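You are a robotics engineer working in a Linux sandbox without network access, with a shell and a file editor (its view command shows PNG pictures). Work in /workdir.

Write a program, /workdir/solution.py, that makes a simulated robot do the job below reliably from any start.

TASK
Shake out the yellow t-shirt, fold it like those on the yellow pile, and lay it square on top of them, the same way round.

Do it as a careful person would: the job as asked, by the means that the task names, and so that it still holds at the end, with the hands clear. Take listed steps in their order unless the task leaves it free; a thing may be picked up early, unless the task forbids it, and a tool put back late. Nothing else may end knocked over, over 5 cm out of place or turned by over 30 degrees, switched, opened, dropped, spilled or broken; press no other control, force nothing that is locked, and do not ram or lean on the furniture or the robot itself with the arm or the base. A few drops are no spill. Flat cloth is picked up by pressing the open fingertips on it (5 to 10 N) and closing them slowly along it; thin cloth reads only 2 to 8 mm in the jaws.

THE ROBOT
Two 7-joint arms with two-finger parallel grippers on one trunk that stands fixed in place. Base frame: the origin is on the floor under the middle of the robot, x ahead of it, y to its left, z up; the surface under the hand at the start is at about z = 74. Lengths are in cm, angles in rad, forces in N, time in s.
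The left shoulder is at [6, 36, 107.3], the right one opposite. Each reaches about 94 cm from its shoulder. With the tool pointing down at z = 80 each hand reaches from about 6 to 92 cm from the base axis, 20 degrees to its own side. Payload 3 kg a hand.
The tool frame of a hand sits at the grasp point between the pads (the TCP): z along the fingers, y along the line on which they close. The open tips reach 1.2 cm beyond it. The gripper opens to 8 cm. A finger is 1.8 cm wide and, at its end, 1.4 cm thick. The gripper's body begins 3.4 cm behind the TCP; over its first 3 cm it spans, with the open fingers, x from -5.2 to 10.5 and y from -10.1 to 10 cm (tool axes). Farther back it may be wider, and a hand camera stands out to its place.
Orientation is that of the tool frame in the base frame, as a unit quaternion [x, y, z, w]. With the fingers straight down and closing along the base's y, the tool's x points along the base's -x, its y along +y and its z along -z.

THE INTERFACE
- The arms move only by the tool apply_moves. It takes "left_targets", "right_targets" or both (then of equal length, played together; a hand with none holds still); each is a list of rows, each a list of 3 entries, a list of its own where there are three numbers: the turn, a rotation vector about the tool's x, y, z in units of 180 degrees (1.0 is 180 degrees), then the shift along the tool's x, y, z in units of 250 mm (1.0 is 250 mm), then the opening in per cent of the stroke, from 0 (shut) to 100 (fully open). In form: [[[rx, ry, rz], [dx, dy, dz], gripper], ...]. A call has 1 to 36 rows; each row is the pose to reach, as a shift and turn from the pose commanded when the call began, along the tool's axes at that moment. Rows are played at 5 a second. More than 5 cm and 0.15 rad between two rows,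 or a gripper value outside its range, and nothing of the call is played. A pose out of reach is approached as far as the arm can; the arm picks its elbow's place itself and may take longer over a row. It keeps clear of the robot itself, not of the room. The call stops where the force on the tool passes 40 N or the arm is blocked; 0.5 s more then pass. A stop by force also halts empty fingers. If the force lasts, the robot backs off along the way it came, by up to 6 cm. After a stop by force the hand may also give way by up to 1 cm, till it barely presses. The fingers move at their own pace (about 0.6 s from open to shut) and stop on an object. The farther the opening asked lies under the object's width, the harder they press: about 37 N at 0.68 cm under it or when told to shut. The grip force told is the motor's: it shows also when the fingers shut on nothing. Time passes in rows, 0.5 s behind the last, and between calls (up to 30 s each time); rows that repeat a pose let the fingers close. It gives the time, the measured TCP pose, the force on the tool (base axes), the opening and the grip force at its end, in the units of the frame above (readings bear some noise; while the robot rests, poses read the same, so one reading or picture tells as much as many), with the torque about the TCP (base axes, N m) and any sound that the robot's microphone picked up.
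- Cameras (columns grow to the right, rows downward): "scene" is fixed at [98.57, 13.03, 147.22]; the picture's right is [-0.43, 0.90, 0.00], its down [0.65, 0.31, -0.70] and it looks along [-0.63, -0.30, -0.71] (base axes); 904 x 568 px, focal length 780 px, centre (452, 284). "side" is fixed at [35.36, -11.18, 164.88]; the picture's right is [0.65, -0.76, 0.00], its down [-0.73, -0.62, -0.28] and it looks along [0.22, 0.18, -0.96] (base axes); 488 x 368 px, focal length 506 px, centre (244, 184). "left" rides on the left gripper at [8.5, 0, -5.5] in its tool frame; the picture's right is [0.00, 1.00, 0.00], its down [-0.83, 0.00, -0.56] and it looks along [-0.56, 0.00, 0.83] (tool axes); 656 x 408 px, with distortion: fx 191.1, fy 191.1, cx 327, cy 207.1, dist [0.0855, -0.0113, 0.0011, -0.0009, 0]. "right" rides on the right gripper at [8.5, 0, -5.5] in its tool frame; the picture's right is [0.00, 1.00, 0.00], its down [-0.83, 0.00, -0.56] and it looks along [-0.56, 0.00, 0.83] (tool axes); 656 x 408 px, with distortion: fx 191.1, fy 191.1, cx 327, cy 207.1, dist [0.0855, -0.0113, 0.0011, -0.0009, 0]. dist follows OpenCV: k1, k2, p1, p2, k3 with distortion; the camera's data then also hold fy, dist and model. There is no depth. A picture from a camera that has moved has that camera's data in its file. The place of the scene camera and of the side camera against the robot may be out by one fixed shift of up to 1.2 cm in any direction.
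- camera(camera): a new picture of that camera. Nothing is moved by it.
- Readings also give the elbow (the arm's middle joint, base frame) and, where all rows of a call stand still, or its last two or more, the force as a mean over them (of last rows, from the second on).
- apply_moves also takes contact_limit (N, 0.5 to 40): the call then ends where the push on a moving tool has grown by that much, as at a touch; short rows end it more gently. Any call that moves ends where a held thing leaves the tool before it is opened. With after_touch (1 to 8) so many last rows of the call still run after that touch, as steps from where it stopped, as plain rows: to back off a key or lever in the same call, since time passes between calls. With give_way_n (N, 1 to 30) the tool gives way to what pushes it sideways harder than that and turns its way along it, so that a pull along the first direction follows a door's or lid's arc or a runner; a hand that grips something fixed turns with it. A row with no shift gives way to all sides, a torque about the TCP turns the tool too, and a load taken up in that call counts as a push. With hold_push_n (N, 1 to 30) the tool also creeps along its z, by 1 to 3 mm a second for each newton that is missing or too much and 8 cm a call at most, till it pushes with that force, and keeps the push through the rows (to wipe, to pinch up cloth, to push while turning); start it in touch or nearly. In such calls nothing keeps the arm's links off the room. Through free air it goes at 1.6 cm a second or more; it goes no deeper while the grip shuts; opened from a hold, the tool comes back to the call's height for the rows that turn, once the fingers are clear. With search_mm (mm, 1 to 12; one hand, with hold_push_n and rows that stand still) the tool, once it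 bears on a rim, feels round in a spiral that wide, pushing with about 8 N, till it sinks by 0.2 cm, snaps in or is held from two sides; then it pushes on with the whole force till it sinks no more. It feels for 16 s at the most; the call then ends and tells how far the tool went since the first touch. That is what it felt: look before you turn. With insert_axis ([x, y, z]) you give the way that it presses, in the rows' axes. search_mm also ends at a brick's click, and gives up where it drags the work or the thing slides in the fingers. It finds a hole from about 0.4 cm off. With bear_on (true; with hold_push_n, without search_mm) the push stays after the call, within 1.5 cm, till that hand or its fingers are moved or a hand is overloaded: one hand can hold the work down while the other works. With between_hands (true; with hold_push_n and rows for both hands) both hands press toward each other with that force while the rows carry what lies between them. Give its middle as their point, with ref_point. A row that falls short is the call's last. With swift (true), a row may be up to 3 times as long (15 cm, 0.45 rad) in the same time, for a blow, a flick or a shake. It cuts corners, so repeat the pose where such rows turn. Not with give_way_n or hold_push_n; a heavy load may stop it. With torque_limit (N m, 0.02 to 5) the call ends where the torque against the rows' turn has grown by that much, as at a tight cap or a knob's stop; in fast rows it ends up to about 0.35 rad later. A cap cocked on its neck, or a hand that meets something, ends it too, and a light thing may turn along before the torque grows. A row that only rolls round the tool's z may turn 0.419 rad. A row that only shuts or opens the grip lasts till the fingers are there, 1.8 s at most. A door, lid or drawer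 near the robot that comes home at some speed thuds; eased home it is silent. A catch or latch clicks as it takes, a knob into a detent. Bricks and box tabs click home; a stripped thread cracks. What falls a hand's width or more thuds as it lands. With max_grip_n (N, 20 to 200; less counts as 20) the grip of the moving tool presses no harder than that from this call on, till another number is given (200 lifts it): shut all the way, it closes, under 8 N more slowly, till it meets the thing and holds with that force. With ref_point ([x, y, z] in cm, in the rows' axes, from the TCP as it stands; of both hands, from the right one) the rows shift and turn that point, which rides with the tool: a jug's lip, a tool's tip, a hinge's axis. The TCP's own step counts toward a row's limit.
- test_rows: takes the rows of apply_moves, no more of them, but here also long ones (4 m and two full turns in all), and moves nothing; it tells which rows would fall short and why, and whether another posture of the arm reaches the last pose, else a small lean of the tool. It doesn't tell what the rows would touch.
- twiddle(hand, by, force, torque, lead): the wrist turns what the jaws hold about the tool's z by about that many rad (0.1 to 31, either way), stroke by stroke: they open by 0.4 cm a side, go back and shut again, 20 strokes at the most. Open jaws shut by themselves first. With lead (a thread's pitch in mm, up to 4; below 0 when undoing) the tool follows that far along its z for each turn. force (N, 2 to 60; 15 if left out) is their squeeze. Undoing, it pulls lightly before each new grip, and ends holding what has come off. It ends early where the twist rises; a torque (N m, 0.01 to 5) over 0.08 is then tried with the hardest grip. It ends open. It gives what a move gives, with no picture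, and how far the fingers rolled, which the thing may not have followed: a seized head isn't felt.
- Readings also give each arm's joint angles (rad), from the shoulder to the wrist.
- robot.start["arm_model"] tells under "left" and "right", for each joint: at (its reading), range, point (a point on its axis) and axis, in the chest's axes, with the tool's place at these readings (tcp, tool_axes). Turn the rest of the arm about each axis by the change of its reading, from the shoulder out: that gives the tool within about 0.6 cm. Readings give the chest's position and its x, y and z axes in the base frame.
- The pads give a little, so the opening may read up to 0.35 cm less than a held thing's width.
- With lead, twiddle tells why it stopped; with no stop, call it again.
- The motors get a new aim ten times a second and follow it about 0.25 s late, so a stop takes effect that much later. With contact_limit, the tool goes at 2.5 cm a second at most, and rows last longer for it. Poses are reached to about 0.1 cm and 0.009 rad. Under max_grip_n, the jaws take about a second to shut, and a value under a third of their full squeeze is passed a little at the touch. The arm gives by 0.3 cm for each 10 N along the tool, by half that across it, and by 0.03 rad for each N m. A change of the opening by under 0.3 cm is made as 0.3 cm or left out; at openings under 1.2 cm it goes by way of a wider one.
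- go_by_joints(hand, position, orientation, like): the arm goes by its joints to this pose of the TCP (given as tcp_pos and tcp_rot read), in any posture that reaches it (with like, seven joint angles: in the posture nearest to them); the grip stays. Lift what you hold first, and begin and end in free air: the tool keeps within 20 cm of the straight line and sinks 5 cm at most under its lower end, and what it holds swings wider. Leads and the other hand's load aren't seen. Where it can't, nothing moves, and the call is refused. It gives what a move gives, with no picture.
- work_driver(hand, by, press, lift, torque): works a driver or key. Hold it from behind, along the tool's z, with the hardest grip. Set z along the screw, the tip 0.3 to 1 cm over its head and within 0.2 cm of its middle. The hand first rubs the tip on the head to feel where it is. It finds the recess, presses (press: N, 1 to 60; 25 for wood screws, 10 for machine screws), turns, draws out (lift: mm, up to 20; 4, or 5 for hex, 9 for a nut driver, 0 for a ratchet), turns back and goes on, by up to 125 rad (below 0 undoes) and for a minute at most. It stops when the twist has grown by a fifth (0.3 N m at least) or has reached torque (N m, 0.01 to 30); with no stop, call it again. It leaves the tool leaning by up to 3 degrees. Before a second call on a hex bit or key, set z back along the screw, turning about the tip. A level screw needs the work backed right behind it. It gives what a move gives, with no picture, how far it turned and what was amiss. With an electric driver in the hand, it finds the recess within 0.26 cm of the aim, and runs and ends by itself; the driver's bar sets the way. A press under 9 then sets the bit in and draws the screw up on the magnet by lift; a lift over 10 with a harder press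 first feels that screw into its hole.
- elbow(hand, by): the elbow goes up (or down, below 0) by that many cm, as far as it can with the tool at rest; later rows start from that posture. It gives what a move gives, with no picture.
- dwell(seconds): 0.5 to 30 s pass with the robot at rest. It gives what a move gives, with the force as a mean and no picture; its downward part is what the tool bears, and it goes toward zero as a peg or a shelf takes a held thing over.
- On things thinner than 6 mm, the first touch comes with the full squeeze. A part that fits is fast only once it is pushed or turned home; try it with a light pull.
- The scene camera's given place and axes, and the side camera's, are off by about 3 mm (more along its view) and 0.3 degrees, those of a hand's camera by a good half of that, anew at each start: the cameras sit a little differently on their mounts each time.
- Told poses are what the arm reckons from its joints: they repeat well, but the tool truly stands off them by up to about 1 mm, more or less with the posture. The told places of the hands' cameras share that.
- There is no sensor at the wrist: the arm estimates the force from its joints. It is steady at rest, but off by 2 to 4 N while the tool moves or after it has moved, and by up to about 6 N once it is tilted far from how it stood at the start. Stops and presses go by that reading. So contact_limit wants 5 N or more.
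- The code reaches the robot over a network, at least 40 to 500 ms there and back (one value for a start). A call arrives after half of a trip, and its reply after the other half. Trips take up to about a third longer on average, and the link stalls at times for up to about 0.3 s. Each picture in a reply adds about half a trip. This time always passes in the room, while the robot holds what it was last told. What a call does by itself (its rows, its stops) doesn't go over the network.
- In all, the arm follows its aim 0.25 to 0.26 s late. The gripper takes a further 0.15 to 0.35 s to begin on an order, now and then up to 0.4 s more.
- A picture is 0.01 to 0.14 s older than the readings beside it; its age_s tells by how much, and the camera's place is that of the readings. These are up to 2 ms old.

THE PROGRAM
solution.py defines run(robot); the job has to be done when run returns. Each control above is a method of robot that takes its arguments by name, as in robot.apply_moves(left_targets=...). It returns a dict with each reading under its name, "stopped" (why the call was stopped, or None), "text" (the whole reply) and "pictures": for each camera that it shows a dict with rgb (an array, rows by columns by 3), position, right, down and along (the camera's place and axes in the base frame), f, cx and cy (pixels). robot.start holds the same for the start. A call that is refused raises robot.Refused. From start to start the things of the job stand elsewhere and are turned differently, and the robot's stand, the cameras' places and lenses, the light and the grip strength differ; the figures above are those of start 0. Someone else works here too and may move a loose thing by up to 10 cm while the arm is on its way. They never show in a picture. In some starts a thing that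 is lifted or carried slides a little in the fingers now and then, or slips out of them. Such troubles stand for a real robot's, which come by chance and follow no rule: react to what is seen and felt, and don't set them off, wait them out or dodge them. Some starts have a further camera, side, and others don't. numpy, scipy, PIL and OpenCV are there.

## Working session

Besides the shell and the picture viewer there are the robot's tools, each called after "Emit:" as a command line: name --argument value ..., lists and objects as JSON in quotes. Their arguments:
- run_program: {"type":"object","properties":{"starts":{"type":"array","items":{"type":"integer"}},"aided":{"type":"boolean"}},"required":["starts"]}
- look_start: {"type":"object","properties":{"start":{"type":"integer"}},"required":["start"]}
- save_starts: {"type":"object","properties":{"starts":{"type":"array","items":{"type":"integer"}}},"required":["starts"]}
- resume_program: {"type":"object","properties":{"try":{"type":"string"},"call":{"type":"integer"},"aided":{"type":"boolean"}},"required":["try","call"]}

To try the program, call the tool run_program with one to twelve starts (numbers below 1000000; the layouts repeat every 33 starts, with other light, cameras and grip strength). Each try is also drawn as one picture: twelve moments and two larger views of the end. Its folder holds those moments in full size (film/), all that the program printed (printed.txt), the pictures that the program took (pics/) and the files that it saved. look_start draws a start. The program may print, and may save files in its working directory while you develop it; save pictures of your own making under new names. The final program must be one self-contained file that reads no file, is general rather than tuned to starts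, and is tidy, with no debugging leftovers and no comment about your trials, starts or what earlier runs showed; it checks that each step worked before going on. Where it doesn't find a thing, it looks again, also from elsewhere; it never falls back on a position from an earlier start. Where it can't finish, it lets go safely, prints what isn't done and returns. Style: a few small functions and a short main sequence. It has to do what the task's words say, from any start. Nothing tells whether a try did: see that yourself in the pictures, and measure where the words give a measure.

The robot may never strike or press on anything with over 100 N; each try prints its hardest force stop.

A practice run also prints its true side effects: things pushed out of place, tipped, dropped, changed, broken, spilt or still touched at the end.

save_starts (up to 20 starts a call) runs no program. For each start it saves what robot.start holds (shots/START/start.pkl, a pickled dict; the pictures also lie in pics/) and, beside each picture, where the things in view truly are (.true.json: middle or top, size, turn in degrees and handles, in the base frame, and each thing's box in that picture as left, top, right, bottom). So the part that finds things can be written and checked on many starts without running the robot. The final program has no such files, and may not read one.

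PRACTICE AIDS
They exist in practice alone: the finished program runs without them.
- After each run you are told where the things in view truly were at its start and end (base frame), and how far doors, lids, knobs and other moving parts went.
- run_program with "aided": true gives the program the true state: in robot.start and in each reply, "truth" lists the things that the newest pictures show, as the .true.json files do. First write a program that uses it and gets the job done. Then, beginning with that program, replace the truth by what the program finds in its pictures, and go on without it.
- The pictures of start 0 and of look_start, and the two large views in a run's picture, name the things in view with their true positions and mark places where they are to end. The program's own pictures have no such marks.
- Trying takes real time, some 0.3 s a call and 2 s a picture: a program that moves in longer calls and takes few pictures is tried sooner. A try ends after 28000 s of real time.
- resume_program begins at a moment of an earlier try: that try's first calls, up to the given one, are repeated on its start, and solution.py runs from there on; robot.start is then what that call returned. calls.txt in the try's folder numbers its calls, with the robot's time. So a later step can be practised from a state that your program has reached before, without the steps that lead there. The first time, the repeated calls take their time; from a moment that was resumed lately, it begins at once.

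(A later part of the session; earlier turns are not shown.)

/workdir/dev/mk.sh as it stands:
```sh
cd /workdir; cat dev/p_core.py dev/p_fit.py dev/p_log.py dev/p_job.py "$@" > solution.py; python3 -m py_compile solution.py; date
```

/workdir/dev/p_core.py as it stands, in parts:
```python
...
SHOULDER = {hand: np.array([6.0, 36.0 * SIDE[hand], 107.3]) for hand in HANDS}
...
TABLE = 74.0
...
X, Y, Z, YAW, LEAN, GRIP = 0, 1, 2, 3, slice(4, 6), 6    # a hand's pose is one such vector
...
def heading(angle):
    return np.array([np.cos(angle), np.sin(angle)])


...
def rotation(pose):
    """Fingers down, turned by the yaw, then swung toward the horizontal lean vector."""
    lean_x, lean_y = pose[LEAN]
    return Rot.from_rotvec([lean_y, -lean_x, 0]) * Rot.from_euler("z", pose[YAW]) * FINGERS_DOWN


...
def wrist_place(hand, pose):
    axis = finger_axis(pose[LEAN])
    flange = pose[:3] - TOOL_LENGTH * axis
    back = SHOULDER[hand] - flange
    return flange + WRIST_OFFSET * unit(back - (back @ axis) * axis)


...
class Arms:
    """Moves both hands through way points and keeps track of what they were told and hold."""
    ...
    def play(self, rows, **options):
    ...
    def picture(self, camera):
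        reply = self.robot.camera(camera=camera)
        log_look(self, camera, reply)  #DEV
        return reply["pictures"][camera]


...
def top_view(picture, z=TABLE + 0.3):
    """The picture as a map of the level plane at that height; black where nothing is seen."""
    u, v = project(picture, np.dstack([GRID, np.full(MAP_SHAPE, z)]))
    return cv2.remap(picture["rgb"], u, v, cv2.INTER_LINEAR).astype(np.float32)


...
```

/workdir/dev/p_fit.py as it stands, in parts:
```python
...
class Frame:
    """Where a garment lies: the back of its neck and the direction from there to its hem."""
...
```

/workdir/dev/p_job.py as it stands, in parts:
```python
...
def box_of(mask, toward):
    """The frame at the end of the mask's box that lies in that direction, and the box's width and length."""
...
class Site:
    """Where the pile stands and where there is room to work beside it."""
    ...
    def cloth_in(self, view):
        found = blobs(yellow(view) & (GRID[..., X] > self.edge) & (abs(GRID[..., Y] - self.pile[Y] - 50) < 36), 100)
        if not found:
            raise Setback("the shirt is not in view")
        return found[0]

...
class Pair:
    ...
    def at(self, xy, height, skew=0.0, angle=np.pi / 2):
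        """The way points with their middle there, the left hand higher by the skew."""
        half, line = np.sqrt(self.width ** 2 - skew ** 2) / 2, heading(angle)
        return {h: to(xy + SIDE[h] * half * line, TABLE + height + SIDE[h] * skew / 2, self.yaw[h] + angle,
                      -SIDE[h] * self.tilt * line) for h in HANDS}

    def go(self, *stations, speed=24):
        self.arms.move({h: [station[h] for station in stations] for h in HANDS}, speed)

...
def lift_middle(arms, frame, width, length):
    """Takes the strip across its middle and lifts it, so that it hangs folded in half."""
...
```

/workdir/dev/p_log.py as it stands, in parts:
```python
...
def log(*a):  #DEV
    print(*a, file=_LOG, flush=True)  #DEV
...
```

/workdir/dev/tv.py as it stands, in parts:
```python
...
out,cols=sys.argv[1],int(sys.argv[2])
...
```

```bash
cd /workdir; cat > dev/brief.sh <<'E'
for d in /workdir/runs/$1_*; do echo "== $d"; grep -E "^[a-zA-Z]|STOP|MISS" $d/log.txt | sed "s/[{}']//g; s/, /,/g; s/: /:/g; s/ F\[[^]]*\]//g; s/ q\[[^]]*\]//g" | cut -c1-${C:-210} | grep -Ev "${V:-^site}"; done
E
sh dev/brief.sh 020 | sed 's/^tail.*length/L/' | awk '/^L /{printf "%s; ",$0; next}{print}'
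```

```text
== /workdir/runs/020_start0
variant u:10.75,skew:4
L 43.6; L 54.3; fit [58.1,-7.5] 139.1 coll:(1.0,1.0),shou:(1.0,1.0),slee:(0.7,1.0),cuff:(0.2,0.9),armp:(0.0,1.0),side:(0.0,0.7),hem:(0.0,0.0) [-17.2,42.8]
tension 1.6 44.4
fit [44.7,-18.8] 87.6 coll:(1.0,1.0),shou:(0.1,1.0),slee:(0.0,1.0),cuff:(0.0,0.9),armp:(0.0,0.8),side:(0.0,0.8),hem:(0.2,0.9) 57.0
line [-9.6,1.2] [-9.6,46.3] True True
tension -0.3 43.8
pile [55.6,-43.2] 3.5999999999999996 0.9878758238761577 537 0.9431330162754755
pile box [66.8,-43.0] -3.117 [20.4,22.7]
strip [53.0,-18.1] 1.58 [19.4,47.5] 0.937 432 [-1.3,14.6]
run-up 5.0
stack [0.1,0.5] [1.3,1.0] 354 [-1.6,13.0]
== /workdir/runs/020_start1
variant u:10.75,skew:4
L 44.1; L 52.8; fit [59.8,-5.6] 141.5 coll:(1.0,1.0),shou:(1.0,1.0),slee:(0.8,1.0),cuff:(0.6,1.0),armp:(0.5,0.8),side:(0.0,0.6),hem:(0.0,0.0) [-17.1,42.7]
tension 1.0 44.6
fit [44.5,-16.9] 90.2 coll:(1.0,1.0),shou:(0.1,1.0),slee:(0.0,1.0),cuff:(0.0,0.9),armp:(0.0,0.8),side:(0.0,1.0),hem:(0.2,1.0) 67.0
line [-9.6,1.5] [-9.6,46.2] True True
tension -0.1 43.4
pile [55.8,-33.8] 3.3999999999999995 0.9764352580278901 549 0.9423213905794201
pile box [67.1,-33.6] -3.117 [20.5,22.7]
strip [52.9,-16.4] 1.57 [19.4,47.8] 0.946 466 [-1.6,14.9]
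run-up -4.0
stack [-1.5,-2.1] [1.3,0.5] 423 [-1.0,13.5]
== /workdir/runs/020_start10
variant u:10.75,skew:4
L 41.2; L 40.3; L 49.4; L 50.1; L 47.6; L 49.7; L 45.5; SETBACK the shirt did not come open
== /workdir/runs/020_start12
variant u:10.75,skew:4
L 43.4; L 55.1; fit [58.2,-1.6] 139.1 coll:(1.0,1.0),shou:(0.7,1.0),slee:(0.0,1.0),cuff:(0.2,0.9),armp:(0.0,0.8),side:(0.0,0.7),hem:(0.0,0.0) [-17.2,43.0]
tension 0.8 44.6
fit [43.6,-12.6] 86.9 coll:(0.9,1.0),shou:(0.0,1.0),slee:(0.0,1.0),cuff:(0.0,0.9),armp:(0.0,0.8),side:(0.0,0.7),hem:(0.0,0.0) 49.0
line [-9.6,1.3] [-9.6,42.5] True False
tension -1.1 39.9
fit [44.4,-13.2] 86.9 coll:(0.0,0.2),shou:(0.0,0.7),slee:(0.0,1.0),cuff:(0.0,0.9),armp:(0.0,1.0),side:(0.0,0.9),hem:(0.5,0.8) 0.0
line [-9.6,1.9] [-9.6,45.8] False False
tension -0.9 42.6
fit [44.1,-10.8] 95.0 coll:(0.9,1.0),shou:(0.0,1.0),slee:(0.0,1.0),cuff:(0.0,0.9),armp:(0.0,0.8),side:(0.0,1.0),hem:(0.2,1.0) 0.0
line [-9.6,0.7] [-9.6,46.4] True True
tension -1.0 44.4
pile [50.9,-28.5] 3.5999999999999996 0.9831360889651306 563 0.9513614682618714
pile box [62.2,-28.5] 3.142 [20.3,22.6]
strip [54.3,-11.5] 1.61 [20.9,47.1] 0.941 418 [-3.5,14.4]
SETBACK the sides are not folded neatly
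== /workdir/runs/020_start13
variant u:12.5,skew:2
L 43.3; L 54.0; fit [58.3,-0.8] 139.4 coll:(1.0,1.0),shou:(0.2,1.0),slee:(0.0,1.0),cuff:(0.3,1.0),armp:(0.5,0.8),side:(0.0,0.6),hem:(0.0,0.0) [-17.1,42.8]
tension 2.5 43.1
fit [49.7,-13.3] 97.4 coll:(0.0,0.0),shou:(0.0,0.0),slee:(0.0,0.5),cuff:(0.0,0.9),armp:(0.0,0.8),side:(0.0,1.0),hem:(0.4,1.0) 341.0
line [-9.6,4.0] [-9.6,46.6] True False
tension 1.3 41.2
fit [45.5,-11.1] 90.9 coll:(1.0,1.0),shou:(0.3,1.0),slee:(0.0,1.0),cuff:(0.0,0.9),armp:(0.0,0.8),side:(0.0,0.8),hem:(0.5,0.9) 0.0
line [-9.6,1.1] [-9.6,46.5] False True
tension 1.5 43.9
fit [45.1,-10.3] 88.5 coll:(1.0,1.0),shou:(0.3,1.0),slee:(0.0,1.0),cuff:(0.0,0.9),armp:(0.0,0.8),side:(0.0,1.0),hem:(0.5,1.0) 23.0
line [-9.6,0.9] [-9.6,46.9] True True
tension 1.6 44.5
pile [55.8,-28.1] 3.3999999999999995 0.976837917790314 551 0.9418886265333545
pile box [67.2,-28.1] 3.142 [20.5,22.8]
strip [54.3,-11.2] 1.58 [19.8,47.4] 0.976 443 [-1.6,14.4]
run-up -4.0
stack [-1.6,-3.4] [0.4,-0.1] 471 [-2.0,12.2]
== /workdir/runs/020_start14
variant u:10.75,skew:4
L 41.7; L 49.2; L 49.8; L 54.7; fit [56.9,4.2] 139.3 coll:(1.0,1.0),shou:(1.0,1.0),slee:(1.0,1.0),cuff:(0.2,0.9),armp:(0.0,1.0),side:(0.0,0.7),hem:(0.0,0.0) [-17.5,41.4]
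tension 4.5 43.4
fit [44.8,-7.3] 89.3 coll:(1.0,1.0),shou:(0.1,1.0),slee:(0.0,1.0),cuff:(0.0,0.9),armp:(0.0,0.8),side:(0.0,0.5),hem:(0.0,0.0) 84.0
line [-9.6,1.1] [-9.6,45.0] True False
tension -0.3 42.6
fit [44.7,-7.6] 82.2 coll:(1.0,1.0),shou:(0.3,1.0),slee:(0.0,1.0),cuff:(0.0,1.0),armp:(0.0,1.0),side:(0.0,1.0),hem:(0.3,1.0) 0.0
line [-9.6,1.1] [-9.6,46.2] False True
tension -0.5 43.8
fit [44.3,-6.3] 89.7 coll:(1.0,1.0),shou:(0.3,1.0),slee:(0.0,1.0),cuff:(0.0,1.0),armp:(0.0,0.8),side:(0.0,1.0),hem:(0.5,1.0) 17.0
line [-9.6,0.5] [-9.6,46.7] True True
tension 0.1 44.9
pile [55.8,-23.7] 3.3999999999999995 0.9493388417672163 578 0.9484942880939781
pile box [66.9,-23.7] 3.142 [20.3,22.6]
strip [54.0,-6.2] 1.58 [19.8,46.9] 0.972 474 [-2.6,13.9]
SETBACK the sides are not folded neatly
== /workdir/runs/020_start15
variant u:10.75,skew:4
L 42.1; L 54.1; fit [56.0,-6.0] 136.9 coll:(1.0,1.0),shou:(1.0,1.0),slee:(0.5,1.0),cuff:(0.0,1.0),armp:(0.0,0.8),side:(0.0,0.7),hem:(0.0,0.0) [-17.0,41.9]
tension 3.1 43.9
fit [44.7,-17.1] 90.1 coll:(1.0,1.0),shou:(0.3,1.0),slee:(0.0,1.0),cuff:(0.0,0.9),armp:(0.0,0.8),side:(0.0,1.0),hem:(0.0,0.8) 64.0
line [-9.6,1.5] [-9.6,46.1] True True
tension -0.8 43.3
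pile [60.4,-38.4] 3.5999999999999996 0.9762264528059661 557 0.9435110755843918
pile box [71.6,-38.2] -3.118 [20.3,22.6]
strip [53.3,-16.2] 1.58 [19.5,47.0] 0.957 487 [-1.0,14.2]
run-up 4.0
stack [-1.3,0.5] [1.0,0.7] 495 [-1.9,13.2]
== /workdir/runs/020_start24
variant u:12.5,skew:2
L 43.6; L 46.6; L 47.4; L 49.1; L 39.5; L 45.2; L 46.7; SETBACK the shirt did not come open
== /workdir/runs/020_start4
variant u:10.75,skew:4
L 42.8; L 50.5; L 42.0; [39] t=89.9 w=787 n=11 g47 hold_push_n l:[38.0,18.3,75.3] y-1.74 L-0.00,-0.00 o2.48 STOP stopped in row 8 (left hand):the force on the tool passed its limit at 40 N (the readings
L 50.1; L 47.2; L 42.4; L 46.9; SETBACK the shirt did not come open
== /workdir/runs/020_start5
variant u:12.5,skew:2
L 44.2; L 53.1; fit [58.4,-1.5] 138.9 coll:(1.0,1.0),shou:(1.0,1.0),slee:(0.2,1.0),cuff:(0.0,1.0),armp:(0.0,0.8),side:(0.0,0.7),hem:(0.0,0.0) [-16.7,43.0]
tension 1.9 43.3
fit [47.1,-12.2] 92.1 coll:(1.0,1.0),shou:(0.5,1.0),slee:(0.0,1.0),cuff:(0.0,0.9),armp:(0.0,0.7),side:(0.0,0.7),hem:(0.0,0.2) 188.0
line [-9.6,1.2] [-9.6,44.5] True False
tension 0.7 42.0
fit [44.6,-12.1] 86.4 coll:(1.0,1.0),shou:(0.1,1.0),slee:(0.0,1.0),cuff:(0.0,1.0),armp:(0.0,1.0),side:(0.0,0.9),hem:(0.4,0.9) 0.0
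line [-9.6,1.2] [-9.6,46.4] False True
tension 0.9 43.9
fit [43.9,-11.4] 87.5 coll:(1.0,1.0),shou:(0.2,1.0),slee:(0.0,1.0),cuff:(0.0,0.9),armp:(0.0,0.7),side:(0.0,1.0),hem:(0.5,1.0) 22.0
line [-9.6,0.8] [-9.6,46.7] True True
tension 1.4 44.5
pile [45.8,-28.3] 3.5999999999999996 0.9850565879908677 552 0.94186794295722
pile box [57.1,-28.0] -3.112 [20.3,22.6]
strip [53.9,-11.9] 1.58 [19.2,47.8] 0.957 458 [-1.4,14.6]
run-up -4.0
stack [-1.8,-2.6] [1.3,0.2] 432 [-0.3,12.3]
== /workdir/runs/020_start6
variant u:10.75,skew:4
L 44.5; L 54.4; fit [57.0,-5.8] 138.5 coll:(1.0,1.0),shou:(1.0,1.0),slee:(0.7,1.0),cuff:(0.0,1.0),armp:(0.0,1.0),side:(0.0,0.7),hem:(0.0,0.0) [-17.3,42.1]
tension 3.3 43.8
fit [44.6,-16.2] 89.2 coll:(0.0,0.8),shou:(0.0,0.5),slee:(0.0,1.0),cuff:(0.0,0.9),armp:(0.0,0.8),side:(0.0,0.8),hem:(0.2,0.2) 46.0
line [-9.6,2.3] [-9.6,44.7] True False
tension 0.3 41.1
fit [46.0,-15.5] 91.7 coll:(1.0,1.0),shou:(0.5,1.0),slee:(0.0,1.0),cuff:(0.0,1.0),armp:(0.0,0.8),side:(0.0,0.9),hem:(0.3,0.7) 0.0
line [-9.6,1.0] [-9.6,45.6] False True
tension 1.1 43.2
fit [44.0,-15.7] 87.4 coll:(1.0,1.0),shou:(0.3,1.0),slee:(0.0,1.0),cuff:(0.0,0.9),armp:(0.0,1.0),side:(0.0,1.0),hem:(0.5,1.0) 10.0
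line [-9.6,0.6] [-9.6,46.2] True True
tension 0.5 44.3
pile [50.8,-38.4] 3.3999999999999995 0.9733702896144744 544 0.9452013602103896
pile box [62.1,-38.1] -3.117 [20.5,22.8]
strip [54.4,-16.5] 1.6 [19.9,47.6] 0.968 396 [-1.7,13.6]
run-up -4.0
stack [-1.1,-1.9] [1.8,0.3] 444 [-1.8,12.1]
== /workdir/runs/020_start7
variant u:10.75,skew:4
L 44.3; L 54.0; fit [57.1,13.4] 138.6 coll:(1.0,1.0),shou:(1.0,1.0),slee:(0.4,1.0),cuff:(0.0,1.0),armp:(0.0,0.8),side:(0.0,0.6),hem:(0.0,0.0) [-17.7,42.4]
tension 3.5 43.8
fit [41.9,3.2] 86.1 coll:(1.0,1.0),shou:(0.1,1.0),slee:(0.0,1.0),cuff:(0.0,0.9),armp:(0.0,0.8),side:(0.0,0.5),hem:(0.0,0.0) 6.0
line [-9.6,0.9] [-9.6,36.0] False False
tension 0.2 33.8
fit [44.9,9.1] 91.8 coll:(1.0,1.0),shou:(0.3,1.0),slee:(0.0,1.0),cuff:(0.0,0.9),armp:(0.0,1.0),side:(0.0,1.0),hem:(0.0,0.7) 0.0
line [-9.6,0.8] [-9.6,46.2] True True
tension 0.3 44.1
pile [45.7,-13.7] 3.3999999999999995 0.9838189409429957 544 0.941206833970853
pile box [57.0,-13.4] -3.112 [20.6,22.9]
strip [53.3,3.5] 1.58 [18.9,47.1] 0.958 0 
SETBACK the sides are not folded neatly
```

```bash
cd /workdir; fs=""; for n in 0 1 5 6 13 15; do fs="$fs $(ls runs/020_start$n/c*_right.png | tail -1)"; done; NOT=1 Z=79.5 BOX=18,18,0.08 python3 dev/tv.py viz/a.png 3 $fs
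```

```text
(no output)
```

View /workdir/viz/a.png

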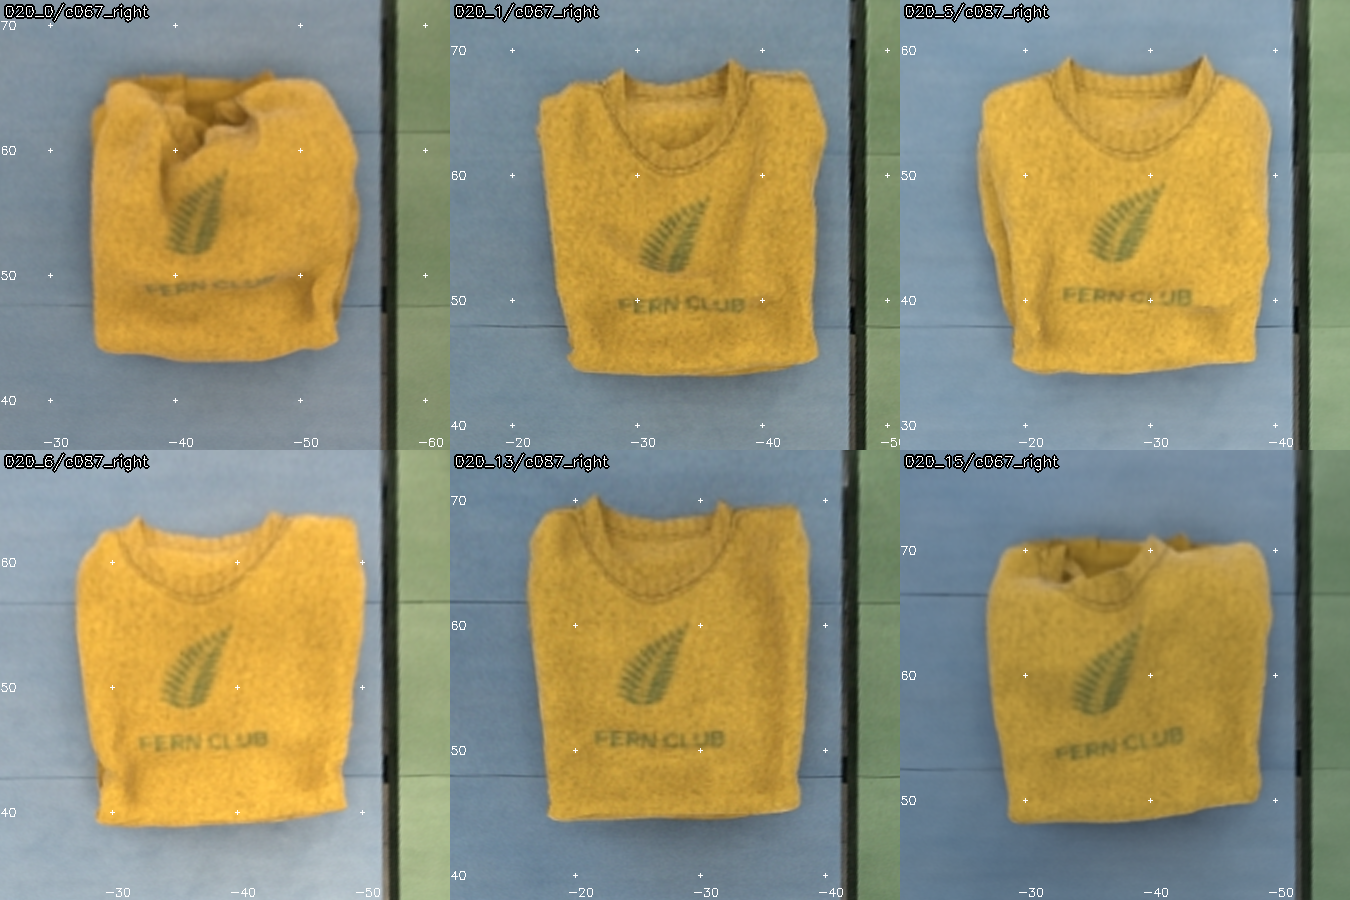

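```bash
cd /workdir; cat > dev/pick.py <<'E'
"""pick.py run regex offset [starts]: files of the pictures just before log lines that match"""
import sys,glob,re,os
run,rx,which=sys.argv[1],sys.argv[2],sys.argv[3]
for d in sorted(glob.glob(f'/workdir/runs/{run}_*'),key=lambda d:int(d.split('start')[-1])):
    if len(sys.argv)>4 and d.split('start')[-1] not in sys.argv[4:]: continue
    last=None; out=[]
    for l in open(d+'/log.txt'):
        m=re.match(r'\[(\d+)\] look (left|right)',l)
        if m: last=f'{d}/c{int(m[1]):03d}_{m[2]}.png'
        elif re.match(rx,l): out.append(last)
    print(*(out if which=='all' else out[int(which):][:1] if len(out)>max(int(which),-int(which)-1) else []))
E
BOX=17,28,0.11 python3 dev/tv.py viz/a.png 3 $(python3 dev/pick.py 020 strip -1);  BOX=24,30,0.12 python3 dev/tv.py viz/b.png 3 $(python3 dev/pick.py 020 line 0)
```

```text
(no output)
```

View /workdir/viz/a.png

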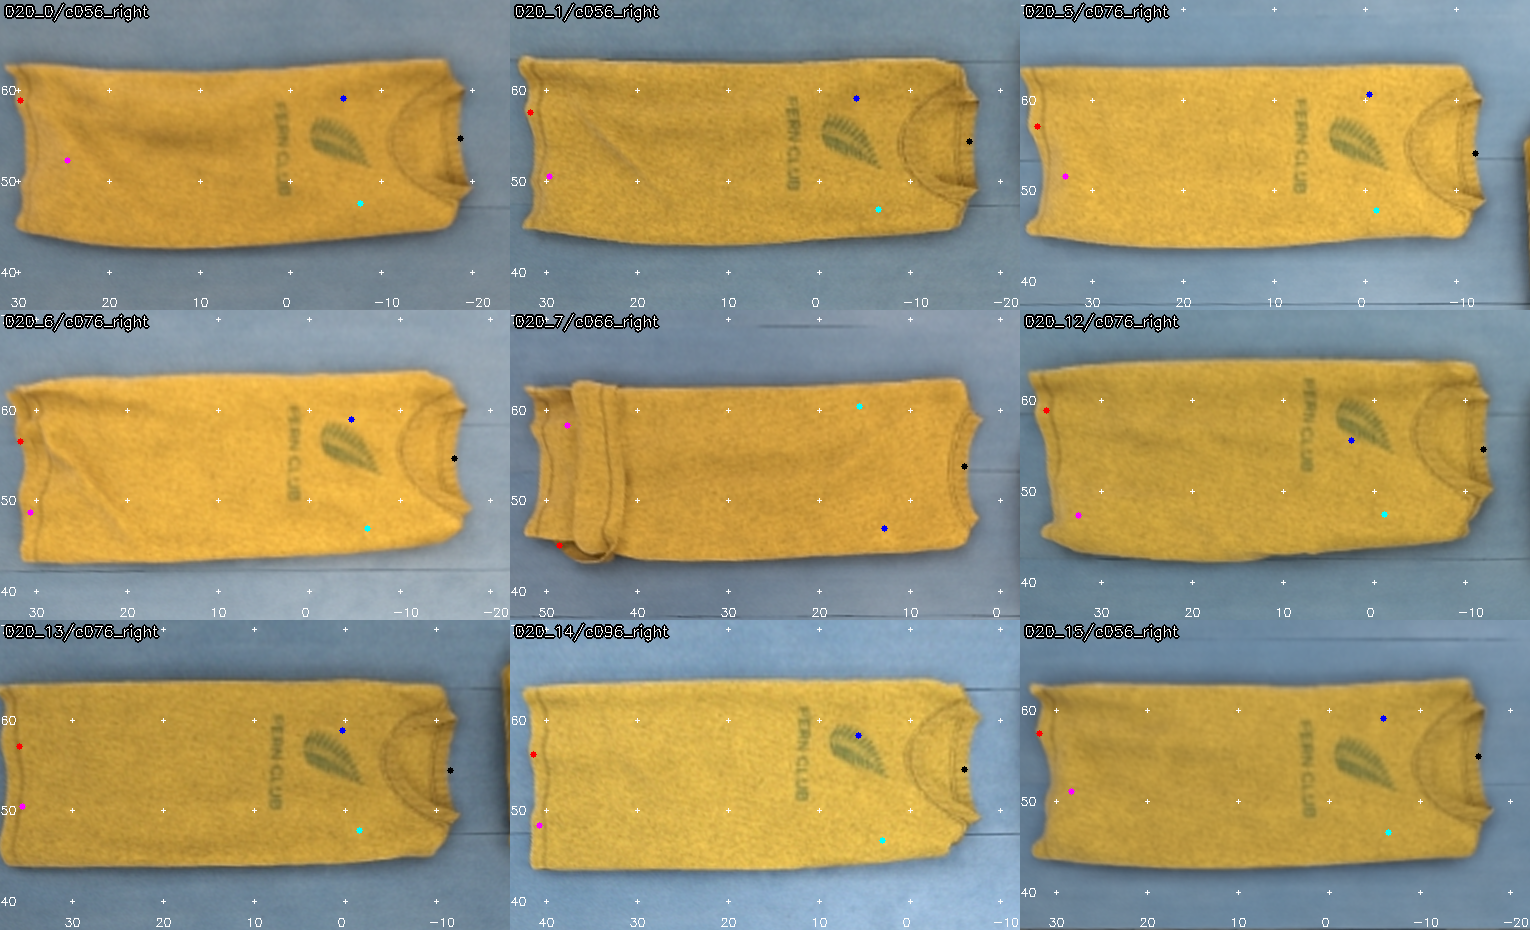

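View /workdir/viz/b.png

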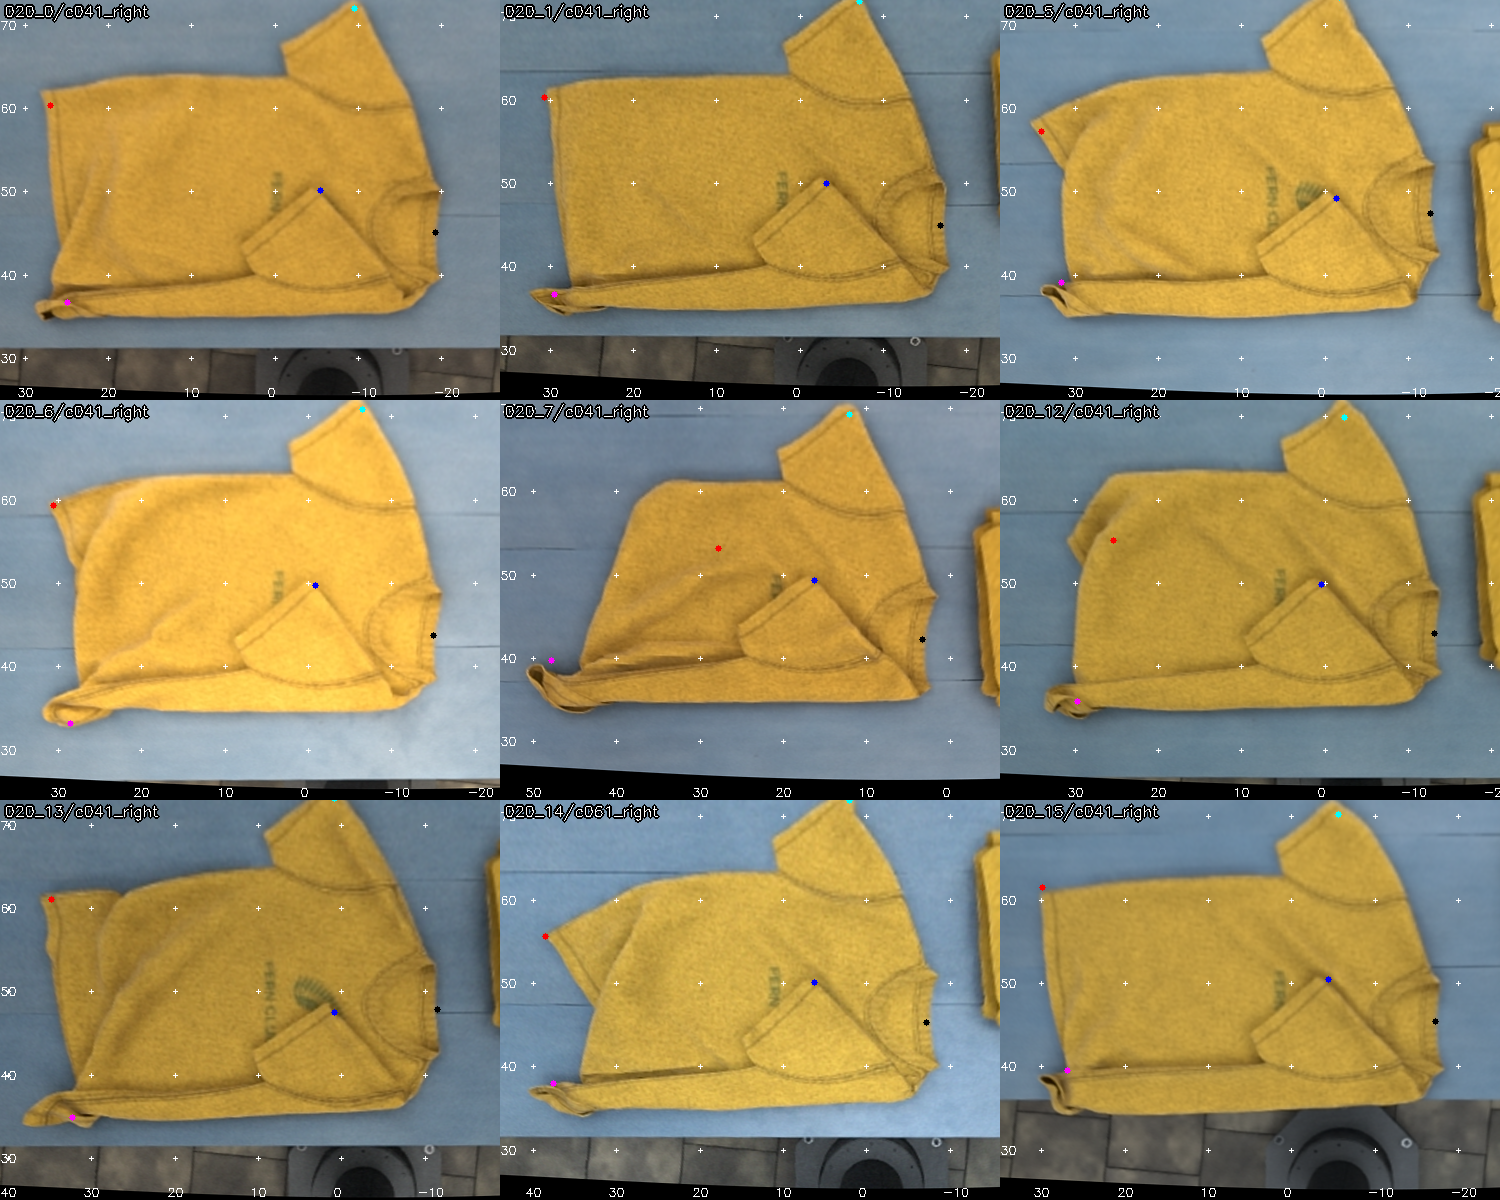

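```bash
cd /workdir; BOX=13,30,0.16 python3 dev/tv.py viz/a.png 4 $(python3 dev/pick.py 020 tail all 4 10 24 14) $(python3 dev/pick.py 020 tail all 0 1); for n in 4 10 24; do grep -E "hold_push|^tail" runs/020_start$n/log.txt | sed 's/ F\[[^]]*\]//g; s/ q\[[^]]*\]//g' | cut -c1-150; done
```

```text
[9] t=12.8 w=78 n=11 g19 hold_push_n l:[52.6, 35.6, 75.5] y-0.62 L0.01,0.00 o0.48 
tail [47.4, 16.1] [-0.4, -0.9] length 42.8
[19] t=43.0 w=420 n=11 g48 hold_push_n l:[47.3, 16.1, 75.5] y1.13 L0.00,0.00 o0.28 
tail [55.2, 9.0] [-0.1, -1.0] length 50.5
[29] t=66.4 w=589 n=11 g46 hold_push_n l:[55.2, 9.1, 75.8] y-1.69 L-0.00,0.00 o0.4 
tail [38.1, 18.5] [-0.2, -1.0] length 42.0
[39] t=89.9 w=787 n=11 g47 hold_push_n l:[38.0, 18.3, 75.3] y-1.74 L-0.00,-0.00 o2.48 STOP stopped in row 8 (left hand): the force on the tool passed 
tail [40.5, 9.4] [-0.2, -1.0] length 50.1
[50] t=118.5 w=1093 n=11 g44 hold_push_n l:[40.5, 9.4, 75.5] y-1.81 L0.00,-0.00 o0.32 
tail [46.1, 11.7] [0.1, -1.0] length 47.2
[60] t=144.6 w=1415 n=11 g46 hold_push_n l:[46.1, 11.7, 75.6] y-1.49 L0.00,-0.00 o0.64 
tail [48.4, 16.5] [-0.2, -1.0] length 42.4
[70] t=169.3 w=1637 n=11 g48 hold_push_n l:[48.5, 16.6, 75.5] y-1.79 L0.01,0.00 o0.4 
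tail [47.1, 12.0] [0.2, -1.0] length 46.9
[9] t=12.2 w=82 n=11 g15 hold_push_n l:[49.0, 4.3, 75.6] y-0.82 L0.00,-0.00 o0.5 
tail [48.0, 1.0] [-0.1, -1.0] length 41.2
[19] t=38.5 w=406 n=11 g37 hold_push_n l:[48.0, 1.0, 75.6] y-1.68 L-0.00,0.00 o0.72 
tail [39.2, 3.2] [0.0, -1.0] length 40.3
[29] t=62.1 w=596 n=11 g39 hold_push_n l:[39.2, 3.3, 75.5] y-1.56 L0.00,0.00 o0.41 
tail [39.8, -6.3] [-0.3, -1.0] length 49.4
[39] t=91.2 w=896 n=11 g30 hold_push_n l:[39.9, -6.4, 75.5] y-1.86 L0.00,0.00 o0.89 
tail [41.3, -7.3] [0.1, -1.0] length 50.1
[49] t=114.2 w=1162 n=11 g29 hold_push_n l:[41.3, -7.3, 75.4] y-1.46 L0.00,-0.00 o0.41 
tail [42.5, -5.0] [0.1, -1.0] length 47.6
[59] t=138.8 w=1386 n=11 g31 hold_push_n l:[42.5, -5.0, 75.4] y-1.44 L0.00,0.01 o0.38 
tail [47.2, -7.5] [-0.1, -1.0] length 49.7
[69] t=167.6 w=1613 n=11 g29 hold_push_n l:[47.1, -7.5, 75.9] y-1.65 L-0.01,-0.01 o0.86 
tail [45.9, -3.3] [-0.1, -1.0] length 45.5
[9] t=11.7 w=72 n=11 g17 hold_push_n l:[56.2, 27.3, 75.6] y-0.72 L0.01,-0.00 o0.62 
tail [53.7, 10.7] [0.3, -1.0] length 43.6
[19] t=37.7 w=371 n=11 g47 hold_push_n l:[53.6, 10.6, 75.5] y-1.29 L-0.00,0.00 o0.27 
tail [43.0, 7.6] [-0.4, -0.9] length 46.6
[29] t=59.8 w=544 n=11 g43 hold_push_n l:[43.0, 7.6, 75.6] y-1.98 L-0.00,-0.00 o0.35 
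tail [50.1, 6.5] [0.2, -1.0] length 47.4
[39] t=84.5 w=762 n=11 g42 hold_push_n l:[50.0, 6.4, 75.6] y-1.35 L0.00,-0.01 o0.35 
tail [45.5, 4.7] [-0.0, -1.0] length 49.1
[49] t=107.7 w=1035 n=11 g40 hold_push_n l:[45.5, 4.8, 75.6] y-1.57 L0.00,0.01 o0.39 
tail [40.9, 15.1] [0.3, -0.9] length 39.5
[59] t=131.7 w=1299 n=11 g46 hold_push_n l:[40.9, 15.2, 75.5] y-1.24 L-0.01,-0.00 o0.35 
tail [40.4, 9.5] [-0.2, -1.0] length 45.2
[69] t=156.0 w=1492 n=11 g44 hold_push_n l:[40.4, 9.4, 75.8] y-1.78 L0.00,-0.00 o0.59 
tail [42.6, 7.5] [-0.0, -1.0] length 46.7
```

View /workdir/viz/a.png

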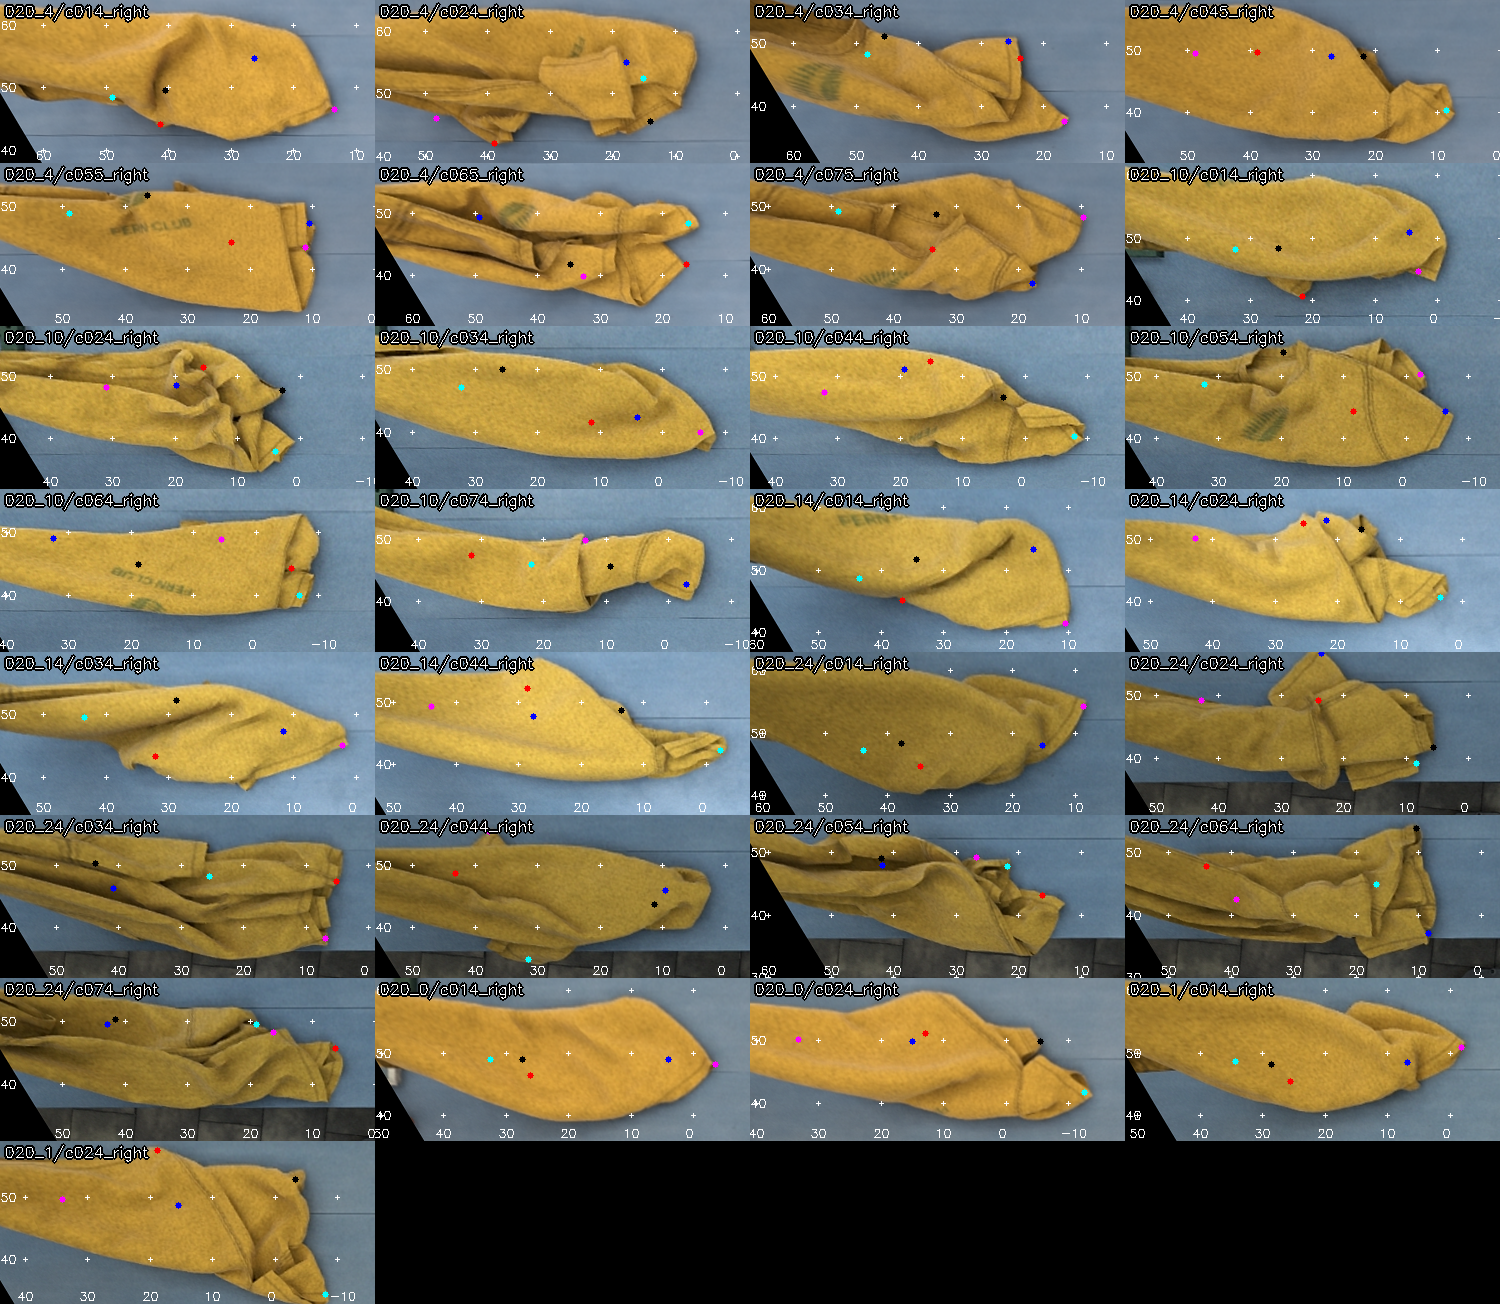

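```bash
cd /workdir; cat > dev/chain.py <<'E'
import numpy as np
def sim(rows, L=24.0, n=12, drag=0.004, w=14.0, dt=0.001, trace=False):
    """rows: (x,z) every 0.2 s; returns the tip's x when it first touches z=0, its speed, and the peak"""
    rows=np.array(rows,float); T=0.2*(len(rows)-1)+0.8
    p=np.c_[np.full(n+1,rows[0,0]),rows[0,1]-np.linspace(0,L,n+1)]; v=np.zeros_like(p); h=rows[0].copy(); hv=np.zeros(2); s=L/n
    out=[]; touch=None
    for k in range(int(T/dt)):
        t=k*dt; aim=np.array([np.interp(t,0.2*np.arange(len(rows)),rows[:,i]) for i in (0,1)])
        hv+=dt*(w*w*(aim-h)-2*w*hv); h+=dt*hv
        tan=np.gradient(p,axis=0); tan/=np.linalg.norm(tan,axis=1)[:,None]; nor=np.c_[-tan[:,1],tan[:,0]]
        vn=(v*nor).sum(1); v+=dt*(np.array([0,-981.0])-(drag*np.abs(vn)*vn)[:,None]*nor-0.3*v)
        q=p+dt*v; q[0]=h
        for _ in range(6):
            for o in (0,1):
                i=np.arange(o,n,2); d=q[i+1]-q[i]; l=np.linalg.norm(d,axis=1)[:,None]; c=(l-s)*d/l
                wa=np.where(i==0,0,0.5)[:,None]; q[i]+=wa*c; q[i+1]-=(1-wa)*c
        v=(q-p)/dt; p=q
        if k%50==0: out.append(np.r_[t,h,p[-1]])
        if touch is None and p[-1,1]<0 and p[-1,0]>-8: touch=(round(t,2),round(p[-1,0],1),round(v[-1,0]),round(h[0],1),round(h[1],1)); 
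        if touch and not trace: break
    return touch,np.round(out,1)
if __name__=='__main__':
    for name,rows in {
     'a':[(-12,26),(-6,26),(0,26),(0,26),(0,26)],
     'b':[(0,26),(-6,26),(-12,26),(-6,26),(0,26),(0,26),(0,26)],
     'c':[(-20,26),(-10,26),(0,26),(0,26),(0,26)],
     'd':[(-8,26),(-16,26),(-16,26),(-8,26),(0,26),(0,26),(0,26)],
     'e':[(-24,26),(-13,26),(0,26),(-3,26),(-5,26)],
    }.items():
        for drag in (0.004,0.02):
            t,o=sim(rows,drag=drag,trace=True); i=o[:,3].argmax(); print(name,drag,'peak',o[i],'rows end',0.2*(len(rows)-1))
E
python3 dev/chain.py
```

```text
a 0.004 peak [ 0.8 -0.1 26.   8.1  3.6] rows end 0.8
a 0.02 peak [ 0.8 -0.1 26.   7.   3.2] rows end 0.8
b 0.004 peak [ 1.2 -0.1 26.  13.5  6.4] rows end 1.2000000000000002
b 0.02 peak [ 1.2 -0.1 26.  10.4  4.5] rows end 1.2000000000000002
c 0.004 peak [ 0.8 -0.2 26.  12.6  6. ] rows end 0.8
c 0.02 peak [ 0.8 -0.2 26.  10.2  4.5] rows end 0.8
d 0.004 peak [ 1.2 -0.1 26.  14.9  8. ] rows end 1.2000000000000002
d 0.02 peak [ 1.2 -0.1 26.  11.5  5.4] rows end 1.2000000000000002
e 0.004 peak [ 0.8 -3.2 26.  13.3  9.5] rows end 0.8
e 0.02 peak [ 0.8 -3.2 26.  10.5  6.9] rows end 0.8
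```

```bash
cd /workdir; cat > dev/g1.py <<'E'


def run(robot):
    arms = Arms(robot)
    site = Site.__new__(Site); site.pile = np.array([61, -48.3]); site.edge = 36; site.near = 37; site.y = 1.5
    frame, height = Frame((73.2, -48.3), np.pi), 4.1
    try:
        view = top_view(robot.start["pictures"]["right"], TABLE + 0.8)
        strip, width, length = box_of(site.cloth_in(view), heading(-np.pi / 2))
        pair = lift_middle(arms, strip, 21.0, length)
        angle = np.pi / 2
        shares = np.linspace(0, 1, 7)[1:]
        pair.go(*[pair.at(pair.middle + s * (np.array([47, -48.3]) - pair.middle), height + 28, angle=pair.angle + s * (angle - pair.angle)) for s in shares])
        def poses(x, z, dy=0.0):
            g = {h: np.nan_to_num(p) for h, p in pair.at((x, -48.3 + dy), height + z).items()}
            g["left"][LEAN] = (0.55, -0.88) if z > 12 else (0.45, -0.8); g["right"][LEAN] = (0.4, 0.3)
            return g
        for x in (54, 55.5, 57, 58.5):
            row = poses(x, 25); back = rotation(arms.pose["left"]).inv()
            r = robot.test_rows(left_targets=[[((back * rotation(row["left"])).as_rotvec() / np.pi).tolist(), (back.apply((row["left"] - arms.pose["left"])[:3]) / 25).tolist(), 0]])
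            log("test", x, round(np.linalg.norm(wrist_place("left", row["left"]) - SHOULDER["left"]), 1), r["text"][:300])
        X0 = 54.5
        trials = {
            "c1": [(-20, 26), (-10, 26), (0, 25), (0, 17), (0, 11), (0, 6)],
            "c2": [(-20, 26), (-10, 26), (0, 26), (0, 24), (0, 14), (0, 6)],
            "d1": [(-8, 26), (-16, 26), (-16, 26), (-8, 26), (0, 25), (0, 17), (0, 11), (0, 6)],
            "d2": [(-8, 26), (-16, 26), (-16, 26), (-8, 26), (0, 26), (0, 24), (0, 14), (0, 6)],
        }
        for name, rows in trials.items():
            rows = [poses(X0 + x, z) for x, z in rows]
            pair.go(poses(X0 - 8, 27), *[rows[0]] * 6)
            arms.play(rows[1:], swift=True)
            log("trial", name, len(rows) - 1)
            arms.picture("scene")
    except Setback as e:
        log("SETBACK", e); print("SETBACK", e)
E
sh dev/mk.sh dev/g1.py
```

```text
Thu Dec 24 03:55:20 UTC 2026
```

Emit:
resume_program --try "015_start3" --call 52 --aided true

```text
start 3: the program ran to its end; ended at 169 s after 21 calls; force stops 0; side effects: party tee is still touched; picture: runs/021_start3/film.png
truly, at the start (base frame, cm): yellow t-shirt middle [66.5, -9.5, 77.0], its own corners (two of the hem, then the upper outer ends) [[59.3, -6.0, 74.2], [64.9, -12.1, 74.5], [63.7, -17.6, 74.1], [62.8, 0.3, 74.1]], the middle of its top edge [75.8, -13.8, 74.9], 18% lying open; potted nerve plant middle [44.0, 41.5, 77.3], turned -90.0 degrees; folded yellow t-shirt middle [61.0, -48.3, 77.1], turned -89.0 degrees; folded yellow t-shirt middle [61.9, -47.8, 75.0], turned -91.0 degrees; glasshouse roof middle [54.0, 49.0, 77.3], turned -90.0 degrees; potted moss middle [44.0, 49.0, 76.5], turned -90.0 degrees; eaves frame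 middle [68.0, 49.0, 74.5], turned -90.0 degrees
truly, at the end (base frame, cm): yellow t-shirt middle [54.3, -49.7, 80.1], its own corners (two of the hem, then the upper outer ends) [[57.9, -43.4, 78.3], [59.7, -58.2, 78.6], [55.1, -55.7, 78.8], [58.3, -41.4, 78.7]], the middle of its top edge [62.8, -49.5, 78.3], 21% lying open; folded yellow t-shirt middle [61.0, -48.3, 77.1], turned -89.0 degrees; folded yellow t-shirt middle [61.9, -47.8, 75.0], turned -91.0 degrees; little tamper middle [55.3, -91.9, 74.7], turned -180.0 degrees; tool block middle [70.5, -91.5, 76.0], turned -90.0 degrees; little dibber middle [59.9, -92.5, 74.7], turned -180.0 degrees; little brush middle [46.1, -93.6, 74.7], turned -180.0 degrees; little spade middle [50.7, -93.4, 74.7], turned -180.0 degrees; little rake middle [41.5, -92.9, 74.7], turned -180.0 degrees
```

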